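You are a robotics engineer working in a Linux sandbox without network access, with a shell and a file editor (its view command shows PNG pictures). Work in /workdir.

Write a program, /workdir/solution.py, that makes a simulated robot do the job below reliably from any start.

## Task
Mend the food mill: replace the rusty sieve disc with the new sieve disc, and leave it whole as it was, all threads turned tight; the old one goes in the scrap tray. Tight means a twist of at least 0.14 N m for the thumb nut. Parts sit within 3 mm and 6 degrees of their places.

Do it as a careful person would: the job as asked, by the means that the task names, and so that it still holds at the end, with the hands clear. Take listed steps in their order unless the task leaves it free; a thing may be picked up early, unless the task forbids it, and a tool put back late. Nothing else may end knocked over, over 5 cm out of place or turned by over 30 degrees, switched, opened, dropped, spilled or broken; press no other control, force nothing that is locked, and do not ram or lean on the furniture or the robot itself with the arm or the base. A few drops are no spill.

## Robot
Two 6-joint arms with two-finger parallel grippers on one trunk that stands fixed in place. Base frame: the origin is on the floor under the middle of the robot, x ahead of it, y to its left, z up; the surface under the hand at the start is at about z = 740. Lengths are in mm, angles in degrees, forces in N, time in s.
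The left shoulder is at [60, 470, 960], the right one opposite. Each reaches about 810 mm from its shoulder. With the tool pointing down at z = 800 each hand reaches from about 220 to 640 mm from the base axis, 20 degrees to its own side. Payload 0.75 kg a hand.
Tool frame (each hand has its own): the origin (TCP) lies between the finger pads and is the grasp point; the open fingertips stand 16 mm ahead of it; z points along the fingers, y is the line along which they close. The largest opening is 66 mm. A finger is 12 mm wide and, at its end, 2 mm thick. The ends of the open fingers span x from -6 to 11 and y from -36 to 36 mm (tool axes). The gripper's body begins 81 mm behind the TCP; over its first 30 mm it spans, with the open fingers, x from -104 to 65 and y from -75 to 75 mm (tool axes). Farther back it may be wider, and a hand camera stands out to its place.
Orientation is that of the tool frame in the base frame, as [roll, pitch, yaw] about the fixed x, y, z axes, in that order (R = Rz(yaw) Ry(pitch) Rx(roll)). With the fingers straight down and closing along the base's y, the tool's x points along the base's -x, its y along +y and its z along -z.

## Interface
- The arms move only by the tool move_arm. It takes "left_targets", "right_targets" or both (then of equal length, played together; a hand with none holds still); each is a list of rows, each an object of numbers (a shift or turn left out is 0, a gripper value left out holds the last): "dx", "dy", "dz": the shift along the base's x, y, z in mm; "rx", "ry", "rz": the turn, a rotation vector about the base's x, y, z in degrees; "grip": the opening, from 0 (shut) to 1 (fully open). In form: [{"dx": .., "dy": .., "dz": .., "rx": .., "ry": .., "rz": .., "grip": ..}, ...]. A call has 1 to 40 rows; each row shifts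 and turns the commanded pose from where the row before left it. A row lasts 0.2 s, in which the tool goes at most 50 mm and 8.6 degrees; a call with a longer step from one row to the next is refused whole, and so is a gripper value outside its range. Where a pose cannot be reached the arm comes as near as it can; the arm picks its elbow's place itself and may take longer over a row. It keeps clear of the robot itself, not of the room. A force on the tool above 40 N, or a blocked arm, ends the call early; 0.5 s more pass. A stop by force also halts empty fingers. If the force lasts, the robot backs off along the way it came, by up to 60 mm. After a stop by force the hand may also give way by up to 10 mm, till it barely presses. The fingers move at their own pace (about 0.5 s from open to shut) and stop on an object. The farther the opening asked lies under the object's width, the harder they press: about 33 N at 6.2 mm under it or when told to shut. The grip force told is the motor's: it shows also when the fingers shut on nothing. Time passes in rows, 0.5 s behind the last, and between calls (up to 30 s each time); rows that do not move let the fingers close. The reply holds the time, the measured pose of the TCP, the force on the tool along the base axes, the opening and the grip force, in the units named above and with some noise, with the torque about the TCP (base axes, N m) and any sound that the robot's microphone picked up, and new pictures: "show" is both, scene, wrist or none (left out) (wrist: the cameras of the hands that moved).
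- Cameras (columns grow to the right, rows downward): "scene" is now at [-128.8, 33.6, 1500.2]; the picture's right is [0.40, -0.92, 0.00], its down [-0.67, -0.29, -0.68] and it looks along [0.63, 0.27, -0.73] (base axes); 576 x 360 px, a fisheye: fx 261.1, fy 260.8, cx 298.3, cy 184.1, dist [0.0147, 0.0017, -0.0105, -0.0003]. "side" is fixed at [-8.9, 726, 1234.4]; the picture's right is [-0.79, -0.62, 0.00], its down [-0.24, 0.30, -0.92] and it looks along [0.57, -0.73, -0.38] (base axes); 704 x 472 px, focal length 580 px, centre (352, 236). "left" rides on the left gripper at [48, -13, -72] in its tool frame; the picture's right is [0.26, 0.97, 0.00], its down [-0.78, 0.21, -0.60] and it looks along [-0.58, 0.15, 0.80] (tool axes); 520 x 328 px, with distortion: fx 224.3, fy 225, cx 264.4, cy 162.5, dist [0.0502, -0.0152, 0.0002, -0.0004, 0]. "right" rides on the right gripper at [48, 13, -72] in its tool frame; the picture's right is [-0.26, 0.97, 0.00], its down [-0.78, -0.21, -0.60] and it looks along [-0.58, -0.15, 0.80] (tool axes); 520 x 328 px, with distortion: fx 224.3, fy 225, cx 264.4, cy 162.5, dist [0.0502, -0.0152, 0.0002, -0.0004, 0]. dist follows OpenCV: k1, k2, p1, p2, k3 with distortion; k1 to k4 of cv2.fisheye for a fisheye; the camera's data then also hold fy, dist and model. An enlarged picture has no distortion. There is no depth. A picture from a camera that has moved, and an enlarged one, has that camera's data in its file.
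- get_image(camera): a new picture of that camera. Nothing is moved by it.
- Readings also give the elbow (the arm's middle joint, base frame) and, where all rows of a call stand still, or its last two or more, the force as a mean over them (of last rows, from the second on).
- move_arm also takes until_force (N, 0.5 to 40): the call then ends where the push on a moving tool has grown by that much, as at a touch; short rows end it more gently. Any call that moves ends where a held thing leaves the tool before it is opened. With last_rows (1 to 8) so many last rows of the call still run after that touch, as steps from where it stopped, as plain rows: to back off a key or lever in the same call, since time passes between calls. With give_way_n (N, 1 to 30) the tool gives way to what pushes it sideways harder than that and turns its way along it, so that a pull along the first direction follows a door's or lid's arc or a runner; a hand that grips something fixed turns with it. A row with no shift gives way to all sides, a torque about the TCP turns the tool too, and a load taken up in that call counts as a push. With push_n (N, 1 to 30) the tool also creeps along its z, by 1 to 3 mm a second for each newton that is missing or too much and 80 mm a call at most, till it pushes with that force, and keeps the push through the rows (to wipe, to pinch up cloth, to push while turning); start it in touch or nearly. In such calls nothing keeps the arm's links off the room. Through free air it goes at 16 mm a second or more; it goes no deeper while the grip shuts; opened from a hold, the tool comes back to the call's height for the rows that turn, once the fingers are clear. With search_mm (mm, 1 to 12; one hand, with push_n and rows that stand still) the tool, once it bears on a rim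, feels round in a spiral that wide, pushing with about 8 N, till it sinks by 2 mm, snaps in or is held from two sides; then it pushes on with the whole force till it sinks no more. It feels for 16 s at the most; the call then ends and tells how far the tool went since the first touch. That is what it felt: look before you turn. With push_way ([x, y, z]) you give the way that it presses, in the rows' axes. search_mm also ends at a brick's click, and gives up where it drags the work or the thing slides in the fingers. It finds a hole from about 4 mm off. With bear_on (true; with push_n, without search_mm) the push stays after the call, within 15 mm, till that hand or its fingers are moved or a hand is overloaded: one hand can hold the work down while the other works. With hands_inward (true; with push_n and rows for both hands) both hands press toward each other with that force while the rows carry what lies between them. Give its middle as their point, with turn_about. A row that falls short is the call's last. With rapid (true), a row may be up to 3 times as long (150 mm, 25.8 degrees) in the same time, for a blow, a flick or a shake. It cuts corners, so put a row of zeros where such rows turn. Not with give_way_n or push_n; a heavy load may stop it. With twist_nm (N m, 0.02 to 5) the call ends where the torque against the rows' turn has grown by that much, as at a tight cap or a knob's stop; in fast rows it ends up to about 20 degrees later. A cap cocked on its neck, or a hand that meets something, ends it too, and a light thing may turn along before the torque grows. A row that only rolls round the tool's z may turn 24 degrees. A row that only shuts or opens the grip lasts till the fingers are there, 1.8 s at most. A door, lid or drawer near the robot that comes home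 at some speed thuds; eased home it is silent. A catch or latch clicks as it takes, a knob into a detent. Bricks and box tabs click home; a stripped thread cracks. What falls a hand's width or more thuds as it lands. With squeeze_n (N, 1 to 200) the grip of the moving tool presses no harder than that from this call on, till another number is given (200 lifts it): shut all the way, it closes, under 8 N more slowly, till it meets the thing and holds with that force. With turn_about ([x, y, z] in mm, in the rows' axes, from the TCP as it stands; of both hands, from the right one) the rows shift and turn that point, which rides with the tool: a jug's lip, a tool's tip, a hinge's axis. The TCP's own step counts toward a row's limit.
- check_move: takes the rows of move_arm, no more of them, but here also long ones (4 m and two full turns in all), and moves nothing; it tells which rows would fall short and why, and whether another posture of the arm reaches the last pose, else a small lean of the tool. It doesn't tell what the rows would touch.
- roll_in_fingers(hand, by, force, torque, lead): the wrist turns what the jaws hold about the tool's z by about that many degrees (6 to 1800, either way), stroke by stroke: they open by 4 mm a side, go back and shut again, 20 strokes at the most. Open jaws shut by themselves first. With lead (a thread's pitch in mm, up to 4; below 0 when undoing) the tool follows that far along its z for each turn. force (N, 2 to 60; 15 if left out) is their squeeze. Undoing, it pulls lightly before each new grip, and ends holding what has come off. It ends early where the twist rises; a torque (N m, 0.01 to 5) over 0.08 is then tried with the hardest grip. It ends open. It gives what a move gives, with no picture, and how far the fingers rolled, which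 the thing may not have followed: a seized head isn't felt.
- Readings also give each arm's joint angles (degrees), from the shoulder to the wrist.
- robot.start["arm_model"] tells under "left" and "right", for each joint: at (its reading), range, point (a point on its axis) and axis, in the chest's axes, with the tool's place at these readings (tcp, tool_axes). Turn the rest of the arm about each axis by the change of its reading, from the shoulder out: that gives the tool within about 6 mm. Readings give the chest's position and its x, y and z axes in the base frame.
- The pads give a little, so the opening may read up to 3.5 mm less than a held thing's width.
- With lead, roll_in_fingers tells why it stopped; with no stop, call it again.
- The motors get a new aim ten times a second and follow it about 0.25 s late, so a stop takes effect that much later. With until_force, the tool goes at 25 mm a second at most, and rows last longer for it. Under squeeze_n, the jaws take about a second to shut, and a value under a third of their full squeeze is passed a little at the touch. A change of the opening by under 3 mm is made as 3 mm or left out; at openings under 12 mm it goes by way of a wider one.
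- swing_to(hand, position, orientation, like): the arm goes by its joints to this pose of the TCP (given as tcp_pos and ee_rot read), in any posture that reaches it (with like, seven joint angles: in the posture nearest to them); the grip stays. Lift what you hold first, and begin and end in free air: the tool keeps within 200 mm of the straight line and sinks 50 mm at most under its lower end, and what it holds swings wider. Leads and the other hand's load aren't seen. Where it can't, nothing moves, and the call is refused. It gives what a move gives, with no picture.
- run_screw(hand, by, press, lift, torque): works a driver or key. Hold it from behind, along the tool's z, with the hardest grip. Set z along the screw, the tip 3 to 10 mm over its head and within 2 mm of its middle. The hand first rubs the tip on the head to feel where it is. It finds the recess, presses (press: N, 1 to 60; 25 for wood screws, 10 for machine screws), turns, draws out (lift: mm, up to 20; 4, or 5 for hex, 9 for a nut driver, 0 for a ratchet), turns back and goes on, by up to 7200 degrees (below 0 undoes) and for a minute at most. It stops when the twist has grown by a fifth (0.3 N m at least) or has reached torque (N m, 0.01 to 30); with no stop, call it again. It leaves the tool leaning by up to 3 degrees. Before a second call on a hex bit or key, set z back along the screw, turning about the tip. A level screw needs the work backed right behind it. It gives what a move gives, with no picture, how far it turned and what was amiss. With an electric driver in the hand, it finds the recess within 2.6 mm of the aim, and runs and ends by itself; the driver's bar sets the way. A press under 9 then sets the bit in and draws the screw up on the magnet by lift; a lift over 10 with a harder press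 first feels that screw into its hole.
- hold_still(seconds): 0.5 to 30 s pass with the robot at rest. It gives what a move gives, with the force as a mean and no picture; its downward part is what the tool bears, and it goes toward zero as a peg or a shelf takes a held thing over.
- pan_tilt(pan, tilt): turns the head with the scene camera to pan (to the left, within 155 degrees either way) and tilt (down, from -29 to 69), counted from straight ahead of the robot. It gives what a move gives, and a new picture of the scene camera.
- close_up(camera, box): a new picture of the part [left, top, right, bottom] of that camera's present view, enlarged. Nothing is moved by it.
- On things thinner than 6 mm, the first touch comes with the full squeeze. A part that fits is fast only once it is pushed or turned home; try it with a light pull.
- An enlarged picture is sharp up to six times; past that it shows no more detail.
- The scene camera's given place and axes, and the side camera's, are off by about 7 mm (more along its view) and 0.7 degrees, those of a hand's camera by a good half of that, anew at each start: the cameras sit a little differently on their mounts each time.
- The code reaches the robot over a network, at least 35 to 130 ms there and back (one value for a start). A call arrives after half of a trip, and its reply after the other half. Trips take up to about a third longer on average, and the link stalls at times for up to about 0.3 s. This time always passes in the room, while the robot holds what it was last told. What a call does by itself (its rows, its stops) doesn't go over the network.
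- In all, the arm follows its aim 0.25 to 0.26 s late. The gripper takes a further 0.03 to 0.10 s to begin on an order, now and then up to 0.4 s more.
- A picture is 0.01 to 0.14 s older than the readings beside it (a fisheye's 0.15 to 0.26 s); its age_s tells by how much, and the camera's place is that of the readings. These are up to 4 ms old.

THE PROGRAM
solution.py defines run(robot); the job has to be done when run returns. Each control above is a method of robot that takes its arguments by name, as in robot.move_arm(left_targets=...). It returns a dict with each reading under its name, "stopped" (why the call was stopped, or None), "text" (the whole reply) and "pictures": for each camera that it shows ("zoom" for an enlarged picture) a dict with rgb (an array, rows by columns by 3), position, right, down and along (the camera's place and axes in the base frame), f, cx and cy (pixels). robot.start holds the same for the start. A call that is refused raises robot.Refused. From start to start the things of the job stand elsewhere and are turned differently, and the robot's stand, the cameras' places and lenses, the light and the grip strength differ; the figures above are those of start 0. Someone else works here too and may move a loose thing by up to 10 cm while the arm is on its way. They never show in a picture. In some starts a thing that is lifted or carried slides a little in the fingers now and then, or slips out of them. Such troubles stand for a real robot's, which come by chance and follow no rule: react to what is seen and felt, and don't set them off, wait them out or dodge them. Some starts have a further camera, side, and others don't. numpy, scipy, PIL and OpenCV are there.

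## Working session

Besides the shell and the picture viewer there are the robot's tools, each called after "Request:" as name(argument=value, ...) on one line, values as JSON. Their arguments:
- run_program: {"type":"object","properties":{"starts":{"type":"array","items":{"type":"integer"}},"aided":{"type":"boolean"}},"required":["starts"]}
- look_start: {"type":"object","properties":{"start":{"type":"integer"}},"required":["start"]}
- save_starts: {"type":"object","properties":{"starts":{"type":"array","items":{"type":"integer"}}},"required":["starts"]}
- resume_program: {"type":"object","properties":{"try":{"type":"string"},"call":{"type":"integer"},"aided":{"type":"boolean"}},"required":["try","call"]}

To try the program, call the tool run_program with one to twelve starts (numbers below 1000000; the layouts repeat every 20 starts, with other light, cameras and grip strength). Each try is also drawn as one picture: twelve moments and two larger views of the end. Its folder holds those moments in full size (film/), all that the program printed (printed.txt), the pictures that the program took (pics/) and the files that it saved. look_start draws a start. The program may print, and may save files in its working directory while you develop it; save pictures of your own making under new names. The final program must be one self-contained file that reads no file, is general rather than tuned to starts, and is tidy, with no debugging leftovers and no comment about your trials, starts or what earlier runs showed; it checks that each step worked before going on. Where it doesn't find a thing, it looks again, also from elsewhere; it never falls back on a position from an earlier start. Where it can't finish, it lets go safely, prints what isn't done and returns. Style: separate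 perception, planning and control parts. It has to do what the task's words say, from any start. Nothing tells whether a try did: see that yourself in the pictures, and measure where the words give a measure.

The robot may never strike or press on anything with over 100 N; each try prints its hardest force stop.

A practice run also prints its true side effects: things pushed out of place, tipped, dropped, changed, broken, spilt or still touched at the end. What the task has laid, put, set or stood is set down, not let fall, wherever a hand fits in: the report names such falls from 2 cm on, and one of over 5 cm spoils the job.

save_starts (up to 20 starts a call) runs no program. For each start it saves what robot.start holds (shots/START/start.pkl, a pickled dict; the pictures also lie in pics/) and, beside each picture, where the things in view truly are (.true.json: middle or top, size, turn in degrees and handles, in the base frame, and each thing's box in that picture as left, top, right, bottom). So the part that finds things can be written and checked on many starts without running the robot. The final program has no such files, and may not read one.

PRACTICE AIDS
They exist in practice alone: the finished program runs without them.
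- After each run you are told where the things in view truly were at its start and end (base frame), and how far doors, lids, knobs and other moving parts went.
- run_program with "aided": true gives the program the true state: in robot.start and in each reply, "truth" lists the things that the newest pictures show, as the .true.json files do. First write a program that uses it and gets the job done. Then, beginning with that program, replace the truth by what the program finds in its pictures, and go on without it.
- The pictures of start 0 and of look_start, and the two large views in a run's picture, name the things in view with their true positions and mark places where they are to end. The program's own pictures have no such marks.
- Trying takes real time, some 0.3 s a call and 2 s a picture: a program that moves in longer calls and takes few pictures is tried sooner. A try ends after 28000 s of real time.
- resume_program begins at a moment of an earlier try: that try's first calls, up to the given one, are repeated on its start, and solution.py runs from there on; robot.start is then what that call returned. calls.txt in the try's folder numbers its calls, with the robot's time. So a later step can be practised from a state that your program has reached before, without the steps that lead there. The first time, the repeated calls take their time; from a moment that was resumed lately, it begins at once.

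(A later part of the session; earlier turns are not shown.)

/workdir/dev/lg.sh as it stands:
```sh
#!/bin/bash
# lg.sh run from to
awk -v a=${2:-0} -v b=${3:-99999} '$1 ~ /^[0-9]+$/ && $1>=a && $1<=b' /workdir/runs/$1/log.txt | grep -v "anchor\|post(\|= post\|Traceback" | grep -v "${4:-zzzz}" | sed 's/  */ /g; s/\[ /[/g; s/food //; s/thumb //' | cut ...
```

```bash
cd /workdir && W=150 dev/lg.sh 031_start1 0 1999 'locate\|feel_grip\|grip(\|refit(\|settle\|turn_to(210' | sed 's/T: bowl/bowl/' | head -90
```

```text
 643 screw_on()
 643 approach(210)
 646 measure(8) -> 6.29 bowl [381, 5, 821] y-121.0 t0; crank [327, -42, 883] y-161.0 t3; nut [354, -32, 900] y105.0 t0
 651 measure() -> 6.20 bowl [381, 5, 821] y-121.0 t0; crank [327, -42, 883] y-161.0 t3; nut [354, -32, 900] y105.0 t0
 658 press(right, 7.00) -> None F[1.3 0.4 7.5]
 659 turn_to(55.00) -> True az55.2 F[0.6 1.9 9.5] Tz0.04
 660 turn_to(-100) -> True az-99.8 F[3.8 4.4 7.4] Tz0.06
 664 measure() -> 5.27 bowl [382, 4, 821] y-121.0 t0; crank [327, -42, 883] y-161.0 t3; nut [354, -33, 899] y155.0 t0
 673 press(right, 7.00) -> None F[2.9 2.5 9.8]
 674 turn_to(55.00) -> True az55.1 F[0.3 1.4 7.3] Tz0.02
 675 turn_to(-100) -> True az-99.8 F[4.5 5.1 9.8] Tz0.05
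 679 measure() -> 4.32 bowl [383, 3, 821] y-122.0 t0; crank [328, -43, 883] y-162.0 t3; nut [355, -34, 898] y-154.0 t0
 681 press(right, 7.00) -> None F[2.2 2.6 7.3]
 682 turn_to(55.00) -> True az55.3 F[2.4 0.7 8.2] Tz0.06
 683 turn_to(-100) -> True az-99.8 F[4.1 5.8 8. ] Tz0.02
 687 measure() -> 3.60 bowl [383, 2, 821] y-122.0 t0; crank [328, -44, 883] y-162.0 t3; nut [355, -35, 897] y-103.0 t0
 693 press(right, 7.00) -> None F[2.7 5.3 12.1]
 694 turn_to(55.00) -> True az55.2 F[2.2 1.5 7.7] Tz0.06
 695 turn_to(-100) -> True az-99.8 F[4.3 3.8 7.7] Tz0.06
 699 measure() -> 2.88 bowl [383, 2, 821] y-123.0 t0; crank [327, -44, 883] y-162.0 t3; nut [355, -35, 896] y-53.0 t0
 704 press(right, 7.00) -> None F[2.5 3.2 7.3]
 705 turn_to(55.00) -> True az55.4 F[0.5 0.3 4.7] Tz0.04
 706 turn_to(-100) -> True az-99.9 F[-0.4 -1.7 2.5] Tz0.04
 710 measure() -> 1.77 bowl [384, 0, 821] y-124.0 t0; crank [328, -45, 883] y-163.0 t3; nut [355, -37, 896] y-2.0 t0
 715 press(right, 12.00) -> None F[4.1 7. 15.9]
 722 az 140.1 lag -0.50 F [2.8 3.4 11.1] T [-0.04 0.07 0.02] z 907.45 bowl y-124.0 t0 crank y-162.0 t4 nut y-72.0 t0
 729 az 70.2 lag -0.69 F [4.9 6.9 15.4] T [-0.12 0.01 0.07] z 907.11 bowl y-124.0 t0 crank y-162.0 t4 nut y-143.0 t0
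 731 az 58.8 lag -0.61 F [2.9 3.6 14.1] T [-0.18 -0.07 0.05] z 906.84 bowl y-124.0 t0 crank y-162.0 t4 nut y-154.0 t0
 736 az 12.9 lag -0.51 F [5.6 6.4 14.9] T [-0.29 -0.08 0.02] z 906.26 bowl y-124.0 t0 crank y-162.0 t4 nut y159.0 t0
 738 az 1.6 lag -0.60 F [4.1 6.7 14. ] T [-0.31 -0.05 0.06] z 906.07 bowl y-124.0 t0 crank y-162.0 t4 nut y148.0 t0
 751 measure() -> 1.11 bowl [384, -1, 821] y-124.0 t0; crank [328, -47, 883] y-161.0 t4; nut [355, -37, 895] y41.0 t0
 755 press(right, 12.00) -> None F[2.2 4.3 12.4]
 780 az -72.2 lag -0.24 F [2.7 3.6 9.6] T [-0.12 0.25 0.15] z 903.91 bowl y-124.0 t0 crank y-159.0 t4 nut y123.0 t1
 782 az -75.9 lag -0.16 F [2.9 3.4 8.4] T [-0.1 0.2 0.16] z 903.85 bowl y-124.0 t0 crank y-159.0 t4 nut y119.0 t0
 784 az -79.3 lag -0.41 F [3.4 4.9 11.3] T [-0.25 0.3 0.15] z 903.74 bowl y-124.0 t0 crank y-159.0 t3 nut y116.0 t0
 786 az -82.6 lag -0.58 F [4.4 6. 13.1] T [-0.19 0.29 0.23] z 903.18 bowl y-125.0 t0 crank y-160.0 t3 nut y113.0 t0
 788 az -85.8 lag -0.62 F [4.6 8. 12.3] T [-0.18 0.28 0.22] z 903.13 bowl y-125.0 t0 crank y-160.0 t3 nut y110.0 t0
 790 az -89.1 lag -0.58 F [4.1 5.9 12.2] T [-0.14 0.34 0.23] z 902.99 bowl y-125.0 t0 crank y-161.0 t3 nut y107.0 t0
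 792 az -91.9 lag -1.02 F [2.2 3.2 10.7] T [-0.05 0.22 0.26] z 902.95 bowl y-125.0 t0 crank y-161.0 t3 nut y104.0 t0
 794 az -94.9 lag -0.90 F [3.2 6.2 12.1] T [-0.07 0.31 0.24] z 902.78 bowl y-125.0 t0 crank y-161.0 t3 nut y101.0 t0
 796 az -97.6 lag -1.12 F [3.6 5.9 10.9] T [-0.1 0.26 0.36] z 902.65 bowl y-125.0 t0 crank y-161.0 t3 nut y99.0 t0
 798 az -100.0 lag -1.36 F [1.9 5.1 10.1] T [-0.02 0.24 0.39] z 902.40 bowl y-125.0 t0 crank y-161.0 t3 nut y99.0 t0
 802 measure() -> 0.23 bowl [385, -4, 821] y-125.0 t0; crank [328, -49, 883] y-161.0 t3; nut [355, -40, 894] y99.0 t0
 808 press(right, 12.00) -> None F[4.4 7.3 15.6]
 810 az 199.8 lag -2.11 F [1.1 2. 11.7] T [-0.06 0.05 0.57] z 905.00 bowl y-125.0 t0 crank y-161.0 t3 nut y99.0 t0
 812 az 198.6 lag -2.69 F [3.7 4.7 13. ] T [-0.16 0.02 0.67] z 904.92 bowl y-125.0 t0 crank y-161.0 t3 nut y99.0 t0
 814 az 197.6 lag -3.00 F [4.1 3.7 12.8] T [-0.16 0. 0.69] z 904.90 bowl y-125.0 t0 crank y-162.0 t3 nut y98.0 t0
 816 az 196.3 lag -2.70 F [4.9 5.9 14.8] T [-0.13 0.03 0.62] z 904.89 bowl y-126.0 t0 crank y-162.0 t3 nut y98.0 t0
 818 az 194.9 lag -2.71 F [5.9 6.6 15. ] T [-0.16 0.09 0.65] z 904.89 bowl y-126.0 t0 crank y-162.0 t3 nut y98.0 t0
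 820 az 193.6 lag -2.71 F [3.9 6.3 12.9] T [-0.24 0. 0.6 ] z 904.90 bowl y-126.0 t0 crank y-162.0 t3 nut y98.0 t0
 822 az 192.1 lag -2.55 F [2.1 2.3 11.8] T [-0.31 0.03 0.55] z 904.80 bowl y-126.0 t0 crank y-162.0 t3 nut y98.0 t0
 824 az 190.5 lag -2.33 F [1.9 3.4 12.2] T [-0.36 0.02 0.54] z 904.83 bowl y-126.0 t0 crank y-162.0 t3 nut y98.0 t0
 826 az 188.6 lag -2.22 F [4.6 6.8 15.8] T [-0.39 0.06 0.51] z 904.92 bowl y-126.0 t0 crank y-162.0 t3 nut y98.0 t0
 828 az 186.5 lag -1.88 F [2.8 2.6 11.8] T [-0.29 -0.01 0.37] z 905.12 bowl y-126.0 t0 crank y-162.0 t3 nut y98.0 t0
 830 az 183.6 lag -1.20 F [3.3 4.6 11.5] T [-0.27 0.03 0.33] z 905.03 bowl y-126.0 t0 crank y-162.0 t3 nut y98.0 t0
 832 az 181.0 lag -1.40 F [1.7 3.4 9.4] T [-0.29 -0.06 0.29] z 904.88 bowl y-126.0 t0 crank y-162.0 t3 nut y98.0 t0
 834 az 178.4 lag -1.50 F [3.9 4.6 13.1] T [-0.32 0.09 0.36] z 905.06 bowl y-126.0 t0 crank y-162.0 t3 nut y98.0 t0
 836 az 176.1 lag -1.82 F [1.7 2.1 10.5] T [-0.23 -0.02 0.41] z 905.06 bowl y-126.0 t0 crank y-162.0 t3 nut y98.0 t0
 838 az 174.0 lag -1.89 F [2.1 1.7 11.1] T [-0.2 0.05 0.42] z 904.97 bowl y-126.0 t0 crank y-162.0 t3 nut y98.0 t0
 840 az 172.0 lag -2.01 F [3.2 3.5 13. ] T [-0.19 0.05 0.46] z 905.00 bowl y-126.0 t0 crank y-162.0 t3 nut y98.0 t0
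 842 az 169.2 lag -1.29 F [2.3 3.6 12.6] T [-0.24 0.12 0.27] z 905.09 bowl y-126.0 t0 crank y-162.0 t3 nut y98.0 t0
 844 az 166.1 lag -0.98 F [1.1 0.7 10.9] T [-0.19 -0.09 0.2 ] z 905.11 bowl y-126.0 t0 crank y-162.0 t3 nut y98.0 t0
 847 az 150.8 lag -1.08 F [2.4 -0.6 14.5] T [-0.07 0.08 0.25] z 904.55 bowl y-126.0 t0 crank y-162.0 t3 nut y98.0 t0
 848 STOP move_arm stopped in row 4 (right hand): the held thing left the tool; the commanded pose is now the measured one
 852 az 110.5 lag 0.70 F [1.2 0.3 -0.5] T [0.05 -0.02 -0.03] z 900.41 bowl y-128.0 t0 crank y-166.0 t3 nut y97.0 t0
 854 az 98.3 lag 0.98 F [-0.9 -3.3 -1. ] T [0.09 -0.04 0.02] z 903.08 bowl y-128.0 t0 crank y-166.0 t3 nut y97.0 t0
 856 az 86.2 lag 1.01 F [-0.9 -1.4 0.2] T [-0.05 0.08 -0.02] z 908.92 bowl y-128.0 t0 crank y-166.0 t3 nut y97.0 t0
 858 az 74.1 lag 0.87 F [-2.4 -3.9 0. ] T [0.05 -0.03 0.01] z 915.05 bowl y-128.0 t0 crank y-166.0 t3 nut y97.0 t0
 860 az 62.1 lag 0.50 F [-2.4 -6.1 -0.5] T [0.13 -0.07 0.02] z 921.07 bowl y-128.0 t0 crank y-166.0 t3 nut y97.0 t0
 863 az 38.5 lag -0.57 F [-4.3 -7. -0.4] T [0.09 -0.05 0.04] z 934.25 bowl y-128.0 t0 crank y-166.0 t3 nut y97.0 t0
 865 az 26.9 lag -1.22 F [-4.7 -8.4 -1.6] T [0.12 -0.08 0.02] z 941.62 bowl y-128.0 t0 crank y-166.0 t3 nut y97.0 t0
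 867 az 15.6 lag -2.68 F [-2.7 -5.9 -1.3] T [0.09 -0.01 0.06] z 949.67 bowl y-128.0 t0 crank y-166.0 t3 nut y97.0 t0
 869 az 15.0 lag -16.18 F [-1.3 -2.4 0.8] T [0.13 -0.05 0.04] z 953.69 bowl y-128.0 t0 crank y-166.0 t3 nut y97.0 t0
 871 az 17.5 lag -14.83 F [-1.1 -3.1 0.7] T [0.12 -0.07 0.07] z 954.13 bowl y-128.0 t0 crank y-166.0 t3 nut y97.0 t0
 873 az 20.1 lag -15.17 F [-0.6 -2.1 0.9] T [0.07 0. 0.03] z 954.26 bowl y-128.0 t0 crank y-166.0 t3 nut y97.0 t0
 875 az 22.3 lag -14.64 F [-0.9 -2.7 -0.2] T [0.08 -0.05 0.02] z 952.58 bowl y-128.0 t0 crank y-166.0 t3 nut y97.0 t0
 877 az 25.0 lag -14.96 F [-1.2 -3.2 -0.5] T [0.12 -0.01 0.07] z 948.08 bowl y-128.0 t0 crank y-166.0 t3 nut y97.0 t0
 879 az 27.5 lag -15.09 F [1.6 2.4 1.1] T [-0.09 0.1 -0.02] z 944.96 bowl y-128.0 t0 crank y-166.0 t3 nut y97.0 t0
 881 az 29.8 lag -14.63 F [-2.1 -3.4 -0.9] T [0.14 -0.07 0.05] z 938.92 bowl y-128.0 t0 crank y-166.0 t3 nut y97.0 t0
 883 az 32.2 lag -14.89 F [2.7 6.7 0. ] T [-0.11 0.05 0. ] z 923.51 bowl y-128.0 t0 crank y-166.0 t3 nut y97.0 t0
 885 az 34.1 lag -14.08 F [4.2 8. -1.1] T [-0.1 0.06 -0.02] z 908.17 bowl y-128.0 t0 crank y-166.0 t3 nut y97.0 t0
 887 az 36.3 lag -14.52 F [-4.4 -5.6 -0.4] T [0.04 -0.05 0.07] z 904.75 bowl y-128.0 t0 crank y-166.0 t3 nut y97.0 t0
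 889 az 38.5 lag -14.80 F [1.6 2.1 0.9] T [-0.11 0.04 0.02] z 904.56 bowl y-128.0 t0 crank y-166.0 t3 nut y97.0 t0
 891 az 40.6 lag -14.52 F [-2.3 -5.2 -0.9] T [0.08 0.02 0.05] z 902.72 bowl y-128.0 t0 crank y-166.0 t3 nut y97.0 t0
 893 az 42.6 lag -14.53 F [1.7 1.5 8.2] T [0.21 0.03 0.12] z 902.57 bowl y-128.0 t0 crank y-166.0 t3 nut y97.0 t0
 895 az 52.2 lag -13.77 F [6.3 6.7 6.4] T [0.21 -0.03 -0.04] z 901.18 bowl y-128.0 t0 crank y-166.0 t3 nut y97.0 t0
 897 az 56.0 lag -15.39 F [0.6 5. 9.1] T [0.27 0.12 0.17] z 900.23 bowl y-128.0 t0 crank y-166.0 t3 nut y97.0 t0
 899 az 68.5 lag -14.52 F [-3.3 -5.8 -1. ] T [0.09 -0.12 0.04] z 901.58 bowl y-128.0 t0 crank y-166.0 t3 nut y97.0 t0
 901 az 72.1 lag -14.76 F [-3.3 -6.2 -0.4] T [0.06 -0.01 0.05] z 903.01 bowl y-128.0 t0 crank y-166.0 t3 nut y97.0 t0
 903 az 76.4 lag -14.45 F [1.2 0.7 -0.2] T [-0.03 0. -0.02] z 896.80 bowl y-128.0 t0 crank y-166.0 t3 nut y97.0 t0
```

```bash
cd /workdir; ls; wc -l src/*.py dev/*.py; cat dev/mk.sh; cat src/a_geom.py src/b_shape.py
```

```text
__pycache__
dev
env.sh
pics
runs
shots
solution.py
src
start0
tab.py
   246 src/a_geom.py
   185 src/b_shape.py
   206 src/c_view.py
   289 src/d_fit.py
   244 src/e_plan.py
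   218 src/f_arm.py
    57 src/g_team.py
   175 src/h_eyes.py
   119 src/i_hand.py
   123 src/j_nut.py
   111 src/k_job.py
    49 dev/base0.py
    58 dev/cal0.py
     1 dev/cal_s0.py
    25 dev/dims.py
     4 dev/ed.py
    62 dev/exp1.py
    26 dev/exp10.py
    31 dev/exp11.py
    11 dev/exp12.py
    22 dev/exp13.py
    17 dev/exp2.py
    23 dev/exp3.py
    20 dev/exp4.py
    28 dev/exp5.py
    16 dev/exp6.py
    30 dev/exp7.py
    28 dev/exp8.py
    20 dev/exp9.py
    49 dev/fitdims.py
    32 dev/fric.py
    55 dev/hdr.py
    22 dev/kin0.py
    14 dev/layouts.py
    37 dev/load.py
    12 dev/m_dbg.py
    18 dev/m_drift.py
    13 dev/m_job.py
    11 dev/m_survey.py
     9 dev/mont.py
     8 dev/showv.py
   113 dev/spy.py
    19 dev/stiff.py
    14 dev/sv.py
    20 dev/t_fit.py
    10 dev/t_nut.py
    25 dev/t_plan.py
    18 dev/t_route.py
    14 dev/t_scan.py
  2957 total
#!/bin/bash
# mk.sh main [resume tuple] [until]
cd /workdir; (cat src/*.py dev/spy.py; echo "RESUME=${2:-None}; UNTIL=${3:-None}"; cat dev/$1.py) > solution.py; python -m py_compile solution.py && python -m pyflakes solution.py 2>/dev/null | head
import itertools

import cv2
import numpy as np
from scipy.spatial import ConvexHull
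from scipy.spatial.transform import Rotation

# =============================================================================
# Geometry. Lengths in mm, angles in degrees, poses are 4 x 4 matrices.
# =============================================================================

BENCH = 740.0                       # height of the bench top
UP = np.array([0.0, 0.0, 1.0])


class Trouble(Exception):
    """A step that could not be done."""


class Lost(Trouble):
    """A thing is not where it was last seen."""

    def __init__(self, thing):
        super().__init__(f"the {thing.name} is not where it was")
        self.thing = thing


class Dropped(Lost):
    """A part has left the fingers."""


class Stuck(Lost):
    """A part does not come off, or does not go on."""


def turn(vector):
    """Rotation matrix of a rotation vector."""
    return cv2.Rodrigues(np.radians(np.asarray(vector, float)))[0]


def turn_of(matrix):
    """Rotation vector of a rotation matrix."""
    return np.degrees(Rotation.from_matrix(matrix).as_rotvec())


def pose(position=(0, 0, 0), rotation=None):
    result = np.eye(4)
    result[:3, 3] = position
    if rotation is not None:
        result[:3, :3] = rotation
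    return result


def upright(x, y, z, yaw=0.0):
    return pose((x, y, z), turn((0, 0, yaw)))


def inverse(t):
    return pose(-t[:3, :3].T @ t[:3, 3], t[:3, :3].T)


def carry(t, points):
    """Points moved by a pose."""
    return np.asarray(points, float) @ t[:3, :3].T + t[:3, 3]


def shifted(t, shift):
    return pose(t[:3, 3] + shift, t[:3, :3])


def raised(t, height):
    return shifted(t, height * UP)


def difference(start, end):
    """Shift and rotation vector, in base axes, from one pose to another."""
    return np.r_[end[:3, 3] - start[:3, 3], turn_of(end[:3, :3] @ start[:3, :3].T)]


def displaced(t, step):
    return pose(t[:3, 3] + step[:3], turn(step[3:]) @ t[:3, :3])


def yaw_of(t):
    return np.degrees(np.arctan2(t[1, 0], t[0, 0]))


def lean_of(t):
    return np.degrees(np.arccos(np.clip(t[2, 2], -1, 1)))


def wrap(angle, period=360.0):
    return (angle + period / 2) % period - period / 2


def heading(azimuth):
    return np.array([np.cos(np.radians(azimuth)), np.sin(np.radians(azimuth)), 0.0])


def azimuth_of(vector):
    return np.degrees(np.arctan2(vector[1], vector[0]))


def unit(vectors):
    return vectors / np.maximum(np.linalg.norm(vectors, axis=-1, keepdims=True), 1e-9)


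def hand_axes(azimuth, tilt, roll=0.0):
    """Tool axes with the fingers leaning from straight down toward an azimuth.

    Without roll the hand's camera hangs on the lower side, looking that way.
    """
    return (turn((0, 0, azimuth)) @ turn((0, -tilt, 0)) @ np.diag([-1.0, 1.0, -1.0])
            @ turn((0, 0, roll)))


def picture_pose(picture):
    axes = np.array([picture["right"], picture["down"], picture["along"]], float).T
    return pose(picture["position"], Rotation.from_matrix(axes).as_matrix())


def cross_matrix(v):
    """For rows of vectors, the matrices that take the cross product with them."""
    return np.cross(v[:, None, :], -np.eye(3))


class Chain:
    """Kinematics of one arm: as the motors read it, and as calibrated."""

    JOINTS = [0, 1, 3, 4, 5, 6]
    # Calibration: joint zeros (6), base shift (3) and tilt (2), camera shift and turn (6).
    SPREAD = np.array([1.5, 1.5, 1.5, 3, 3, 3, 3, 3, 10, 1, 1, 3, 3, 3, 0.3, 0.3, 0.3])

    def __init__(self, start, side):
        model = start["arm_model"][side]
        chest = pose(start["chest position"],
                     Rotation.from_matrix(np.array(start["chest axes"]).T).as_matrix())
        self.at = np.array(model["at"])[self.JOINTS]
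        self.limits = np.array(model["range"])[self.JOINTS] + (5, -5)
        self.points = carry(chest, np.array(model["point"])[self.JOINTS])
        self.axes = unit(np.array(model["axis"])[self.JOINTS] @ chest[:3, :3].T)
        axes = Rotation.from_matrix(np.array(model["tool_axes"]).T).as_matrix()
        self.home = chest @ pose(model["tcp"], axes)
        self.shoulder = self.points[1]
        self.errors = np.zeros(len(self.SPREAD))
        self.read_mount = inverse(self.home) @ picture_pose(start["pictures"][side])
        self.camera_bias = np.zeros(3)      # of the pictures' positions against the readings

    def forward(self, q):
        """Tool pose, joint points and joint axes as the motors read them."""
        t = np.eye(4)
        points, axes = np.empty((6, 3)), np.empty((6, 3))
        for i in range(6):
            points[i] = t[:3, :3] @ self.points[i] + t[:3, 3]
            axes[i] = t[:3, :3] @ self.axes[i]
            r = turn(self.axes[i] * (q[i] - self.at[i]))
            t = t @ pose(self.points[i] - r @ self.points[i], r)
        return t @ self.home, points, axes

    def read_pose(self, q):
        return self.forward(q)[0]

    def jacobian(self, q):
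        """The read tool pose, and its shift and turn for a degree of each joint."""
        tool, points, axes = self.forward(q)
        return tool, np.vstack([np.radians(np.cross(axes, tool[:3, 3] - points)).T, axes.T])

    def fused(self, q, read):
        """Joint readings sharpened by the reading of the tool's pose."""
        tool, jacobian = self.jacobian(q)
        weight = np.array([0.1, 0.1, 0.1, 0.07, 0.07, 0.07]) ** -2
        normal = jacobian.T @ (weight[:, None] * jacobian) + np.eye(6) / 0.05 ** 2
        return q + np.linalg.solve(normal, jacobian.T @ (weight * difference(tool, read)))

    def read_joints(self, target, q):
        """Joint readings near q that go with a read tool pose, or None."""
        q = np.array(q, float)
        for _ in range(25):
            tool, jacobian = self.jacobian(q)
            error = difference(tool, target)
            if np.abs(error).max() < 2e-3:
                return q
            step = np.linalg.solve(jacobian.T @ jacobian + 1e-4 * np.eye(6), jacobian.T @ error)
            q += step * min(1.0, 25 / np.abs(step).max())
        return None

    def base(self, errors):
        tilt = turn((errors[9], errors[10], 0))
        return pose(self.points[0] - tilt @ self.points[0] + errors[6:9], tilt)

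    def true_pose(self, q, errors=None):
        errors = self.errors if errors is None else errors
        return self.base(errors) @ self.read_pose(q + errors[:6])

    def true_joints(self, target, q):
        """Joint readings near q at which the tool truly stands at the target, or None."""
        q = self.read_joints(inverse(self.base(self.errors)) @ target, q + self.errors[:6])
        return None if q is None else q - self.errors[:6]

    def mount(self, errors=None):
        """The camera's true pose in the tool frame."""
        errors = self.errors if errors is None else errors
        return self.read_mount @ pose(errors[11:14], turn(errors[14:17]))

    def true_camera(self, q, read_camera, errors=None):
        """Where the camera truly was for a picture taken at about these joint readings."""
        read_tool = shifted(read_camera, -self.camera_bias) @ inverse(self.read_mount)
        return self.true_pose(q, errors) @ inverse(self.read_pose(q)) @ read_tool @ self.mount(errors)

    def learn_read_mount(self, views):
        """Averages how the pictures' poses sit against the readings."""
        tools = [self.read_pose(view.q) for view in views]
        terms = np.vstack([np.c_[tool[:3, :3], np.eye(3)] for tool in tools])
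        gaps = np.concatenate([view.read_pose[:3, 3] - tool[:3, 3] for view, tool in zip(views, tools)])
        offsets = np.linalg.lstsq(terms, gaps, rcond=None)[0]
        axes = Rotation.from_matrix([tool[:3, :3].T @ view.read_pose[:3, :3]
                                     for view, tool in zip(views, tools)]).mean()
        self.read_mount, self.camera_bias = pose(offsets[:3], axes.as_matrix()), offsets[3:]

    def posture(self, target):
        """Elbow-up joint readings for a true tool pose, or None where it is out of reach."""
        wrist = carry(target, (0, 0, -200)) - self.shoulder
        span = np.linalg.norm(wrist)
        if not 200 < span < 604:
            return None
        bend = 2 * np.degrees(np.arccos(span / 606))
        rise = np.degrees(np.arcsin(wrist[2] / span))
        swing = self.axes[0][2] * azimuth_of(wrist)
        q = np.array([swing, 78.7 - rise - bend / 2, bend + 11.3, 0.0, 45.0, 0.0])
        tool, _, axes = self.forward(q)
        forearm, fingers = axes[3], target[:3, 2]
        if forearm @ (tool[:3, 3] - self.shoulder) < 0:
            forearm = -forearm
        hinge = unit(np.cross(forearm, fingers))
        q[3] = np.degrees(np.arctan2(np.cross(axes[4], hinge) @ axes[3], axes[4] @ hinge))
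        q[4] = np.degrees(np.arccos(np.clip(forearm @ fingers, -1, 1)))
        tool, _, axes = self.forward(q)
        q[5] = turn_of(target[:3, :3] @ tool[:3, :3].T) @ axes[5]
        return self.true_joints(target, q)

    def room(self, q):
        """Degrees left to the nearest joint limit or stretched-out posture."""
        if q is None:
            return -1.0
        return min((q - self.limits[:, 0]).min(), (self.limits[:, 1] - q).min(),
                   q[2] - 22, q[4] - 12, 100 - abs(q[3]))


# =============================================================================
# Shapes: things as sets of convex solids
# =============================================================================

RIM, SHOULDER, TIP = 92.0, 145.5, 162.8     # the bowl's rim; where the spindle's thread begins and ends


class Solid:
    """A convex body, with points along its edges. A hollow one is open at the top."""

    def __init__(self, corners, step=3.0, hollow=False):
        hull = ConvexHull(corners)
        self.corners = hull.points[hull.vertices]
        self.planes = np.unique(hull.equations.round(4), axis=0)
        self.hollow = hollow
        normals, self.samples = hull.equations[:, :3], []
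        for face, (triangle, neighbours) in enumerate(zip(hull.simplices, hull.neighbors)):
            for k, other in enumerate(neighbours):
                if other > face and normals[face] @ normals[other] < 0.9999:
                    a, b = hull.points[np.delete(triangle, k)]
                    count = int(np.linalg.norm(b - a) / step) + 1
                    self.samples += [[a + (b - a) * (i + 0.5) / count, (b - a) / count,
                                      normals[face], normals[other]] for i in range(count)]

    def depth(self, points):
        """How far the points lie inside; negative outside."""
        return -(points @ self.planes[:, :3].T + self.planes[:, 3]).max(-1)

    def hides(self, eye, points, margin):
        """Whether the solid, grown by the margin, lies between the eye and each point."""
        near = points @ self.planes[:, :3].T + self.planes[:, 3] - margin
        far = self.planes[:, :3] @ eye + self.planes[:, 3] - margin
        crossing = near / np.where(near == far, 1e-9, near - far)
        enters = np.where(near > 0, np.where(far > 0, 2.0, crossing), 0.0).max(1)
        leaves = np.where((far > 0) & (near <= 0), crossing, 1.0)
        hidden = enters < leaves.min(1)
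        if self.hollow:
            hidden &= (enters > 0) | (self.planes[leaves.argmin(1), 2] < 0.99)
        return hidden


def lathe(*profile, at=(0, 0), sides=24, **options):
    """A solid of revolution from (radius, height) pairs."""
    circle = np.array([heading(a) for a in np.arange(sides) * 360 / sides])
    return Solid(np.vstack([circle * r + (*at, z) for r, z in profile]), **options)


def box(xs, ys, zs):
    return np.array([(x, y, z) for x in xs for y in ys for z in zs], float)


def ring(radius, height, **options):
    """A circle on a flat top, such as the edge of a bore."""
    return lathe((radius, height + 0.02), (0, height), **options)


class Shape:
    """A rigid thing in its own frame. Its marks hide nothing, and its blanks show no edges."""

    def __init__(self, *solids, marks=(), blanks=()):
        self.solids = (*solids, *blanks)
        samples = np.array([sample for solid in (*solids, *marks) for sample in solid.samples])
        self.points, self.spans, self.normals = samples[:, 0], samples[:, 1], samples[:, 2:]
        self.sharp = (self.normals[:, 0] * self.normals[:, 1]).sum(1) < 0.6
        self.corners = np.vstack([solid.corners for solid in self.solids])
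        self.skin = np.array([sample[0] for solid in self.solids for sample in solid.samples])

    def hides(self, eye, points, margin=-0.1):
        hidden = np.zeros(len(points), bool)
        for solid in self.solids:
            hidden[~hidden] = solid.hides(eye, points[~hidden], margin)
        return hidden

    def edges(self, eye):
        """The edge points that an eye sees: place, outward way across, way along, and length."""
        rays = unit(self.points - eye)
        facing = np.einsum("nij,nj->ni", self.normals, rays) < 0
        seen = (facing[:, 0] != facing[:, 1]) | (facing.all(1) & self.sharp)
        seen[seen] = ~self.hides(eye, self.points[seen])
        across = np.cross(self.spans[seen], rays[seen])
        across *= np.where((across * self.normals[seen].sum(1)).sum(1) < 0, -1, 1)[:, None]
        return self.points[seen], unit(across), unit(self.spans[seen]), np.linalg.norm(across, axis=1)


def finger(side):
    """One finger, with its tip's inner face in the plane y = 0."""
    return Shape(Solid(np.vstack([box((-2, 9), (0, 2), (16,)), box((-27, 28), (3, 27), (-42,)),
                                  box((-20, 20), (5, 27), (-74,))]) * (1, side, 1)))


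OPEN = 66.0                         # the gripper's largest opening
FINGERS = {side: finger(side) for side in (-1, 1)}
PALM = Shape(Solid(box((-21, 21), (-75, 75), (-96, -74))),
             Solid(box((-39, 28), (-26, 26), (-132, -85))),
             Solid(np.vstack([box((-118, -40), (-25, 25), (-118, -136)), box((-107,), (-25, 25), (-95,))])),
             Solid(np.vstack([box((21, 65), (-24, 24), (-80, -90)), box((55,), (-24, 24), (-69,))])),
             lathe((42, -132), (42, -225), sides=8))


def hand_at(tool, opening):
    """The shapes and poses of a hand: both fingers, then the palm."""
    return [(shape, tool @ pose((0, side * opening / 2, 0))) for side, shape in FINGERS.items()] + [(PALM, tool)]


def bowl_shape():
    peg = np.vstack([box((89.5, 99), (13.6, 19.5), (92, 100.2)), box((92.5, 96), (15.6, 17.5), (103.3,))])
    handle = np.vstack([box((-193, -111), (-11.2, 11.2), (68, 79)), box((-190, -114), (-8.2, 8.2), (65, 82))])
    return Shape(lathe((4, 30), (4, SHOULDER), sides=16),
                 lathe((2.8, SHOULDER), (2.8, TIP - 0.9), (2.05, TIP), sides=16),
                 Solid(handle, 5), *[Solid(peg * (x, y, 1), 5) for x in (1, -1) for y in (1, -1)],
                 *[lathe((7.6, 0), (7.6, 7.3), at=88 * heading(a)[:2], sides=12) for a in (90, 210, 330)],
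                 marks=[ring(radius, RIM, sides=72, step=9) for radius in (83.85, 88.55)],
                 blanks=[lathe((53, 26), (88.4, RIM), sides=36, step=8, hollow=True),
                         *[Solid(box((88 * x, 102 * x), (-20, 20), (88, RIM))) for x in (1, -1)],
                         *[Solid(box((55, 91), (-3, 3), (4, 30)) @ turn((0, 0, -a)), 8) for a in (90, 210, 330)]])


def tray_shape():
    def square(half, corner, *heights):
        return np.vstack([box((-half, half), (corner - half, half - corner), heights),
                          box((corner - half, half - corner), (-half, half), heights)])
    return Shape(Solid(np.vstack([square(73, 8, 0), square(75, 8, 25)]), 6, hollow=True),
                 marks=[Solid(square(71, 6, 25, 25.02), 6)])


def leaflet_shape():
    def stand(xs):
        return np.vstack([box(xs, (-96, 96), (0,)), box(xs, (58,), (265,))])
    return Shape(Solid(stand((-210, 210)), 10), blanks=[Solid(stand((x, x + 20)), 10) for x in range(-190, 190, 40)])


def disc_shape():
    return Shape(lathe((53.1, 0), (53.1, 3.1), sides=48, step=8), lathe((10.1, 3.1), (10.1, 26.3)),
                 marks=[ring(5, 26.3)])


def paddle_shape():
    blade = np.vstack([box((12.6, 51), (-2, 2), (0.5, 10.1)), box((12.6, 26.5), (-2, 2), (29.2,))])
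    return Shape(lathe((9.1, 22.7), (9.1, 87.7)), *[Solid(blade @ turn((0, 0, a))) for a in (0, 120, 240)],
                 marks=[ring(5.1, 87.7)])


def bridge_shape():
    return Shape(lathe((15.95, 0), (15.95, 21.9)),
                 *[Solid(box((14.5 * x, 100.6 * x), (-12.75, 12.75), (0.5, 6)), 5) for x in (1, -1)],
                 marks=[ring(10, 21.9)])


def crank_shape():
    return Shape(lathe((11.8, 0), (11.8, 20.5)), Solid(box((10, 65.5), (-6.6, 6.6), (0.6, 5.1))),
                 lathe((6.5, 5.1), (10.8, 17.2), (10.8, 34), (9.6, 36.8), (7.5, 38), at=(57, 0)),
                 marks=[ring(4.8, 20.5)])


def nut_shape():
    return Shape(lathe((14.95, 5.6), (14.95, 15.7)), lathe((8.8, 0), (8.8, 5.6)), marks=[ring(3.7, 15.7)])


class Thing:
    """Something of the job: what it is like, and where it was last seen.

    Its frame lies on its axis at its foot. It looks the same after a turn by its period (0: any
    turn). A part of the mill has a seat (the height of its foot in the mill), and a hub of some
    width that the pads take at the height of its grip.
    """

    def __init__(self, name, shape, colour, period, seat=0, grip=0, width=0, bore=0, rest=0, passes=(TIP, SHOULDER)):
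        self.name, self.shape, self.colour, self.period = name, shape, colour, period
        self.seat, self.grip, self.width, self.bore, self.rest = seat, grip, width, bore, rest
        self.gates = [height - seat - bore for height in passes]
        self.height = shape.corners[:, 2].max()
        self.radius = np.linalg.norm(shape.corners[:, :2], axis=1).max()
        self.pose = None
        self.in_mill = False
        self.yaw_in_mill = 0.0

    @property
    def placed(self):
        return self.shape, self.pose

    @property
    def outline(self):
        return carry(self.pose, self.shape.corners)
```

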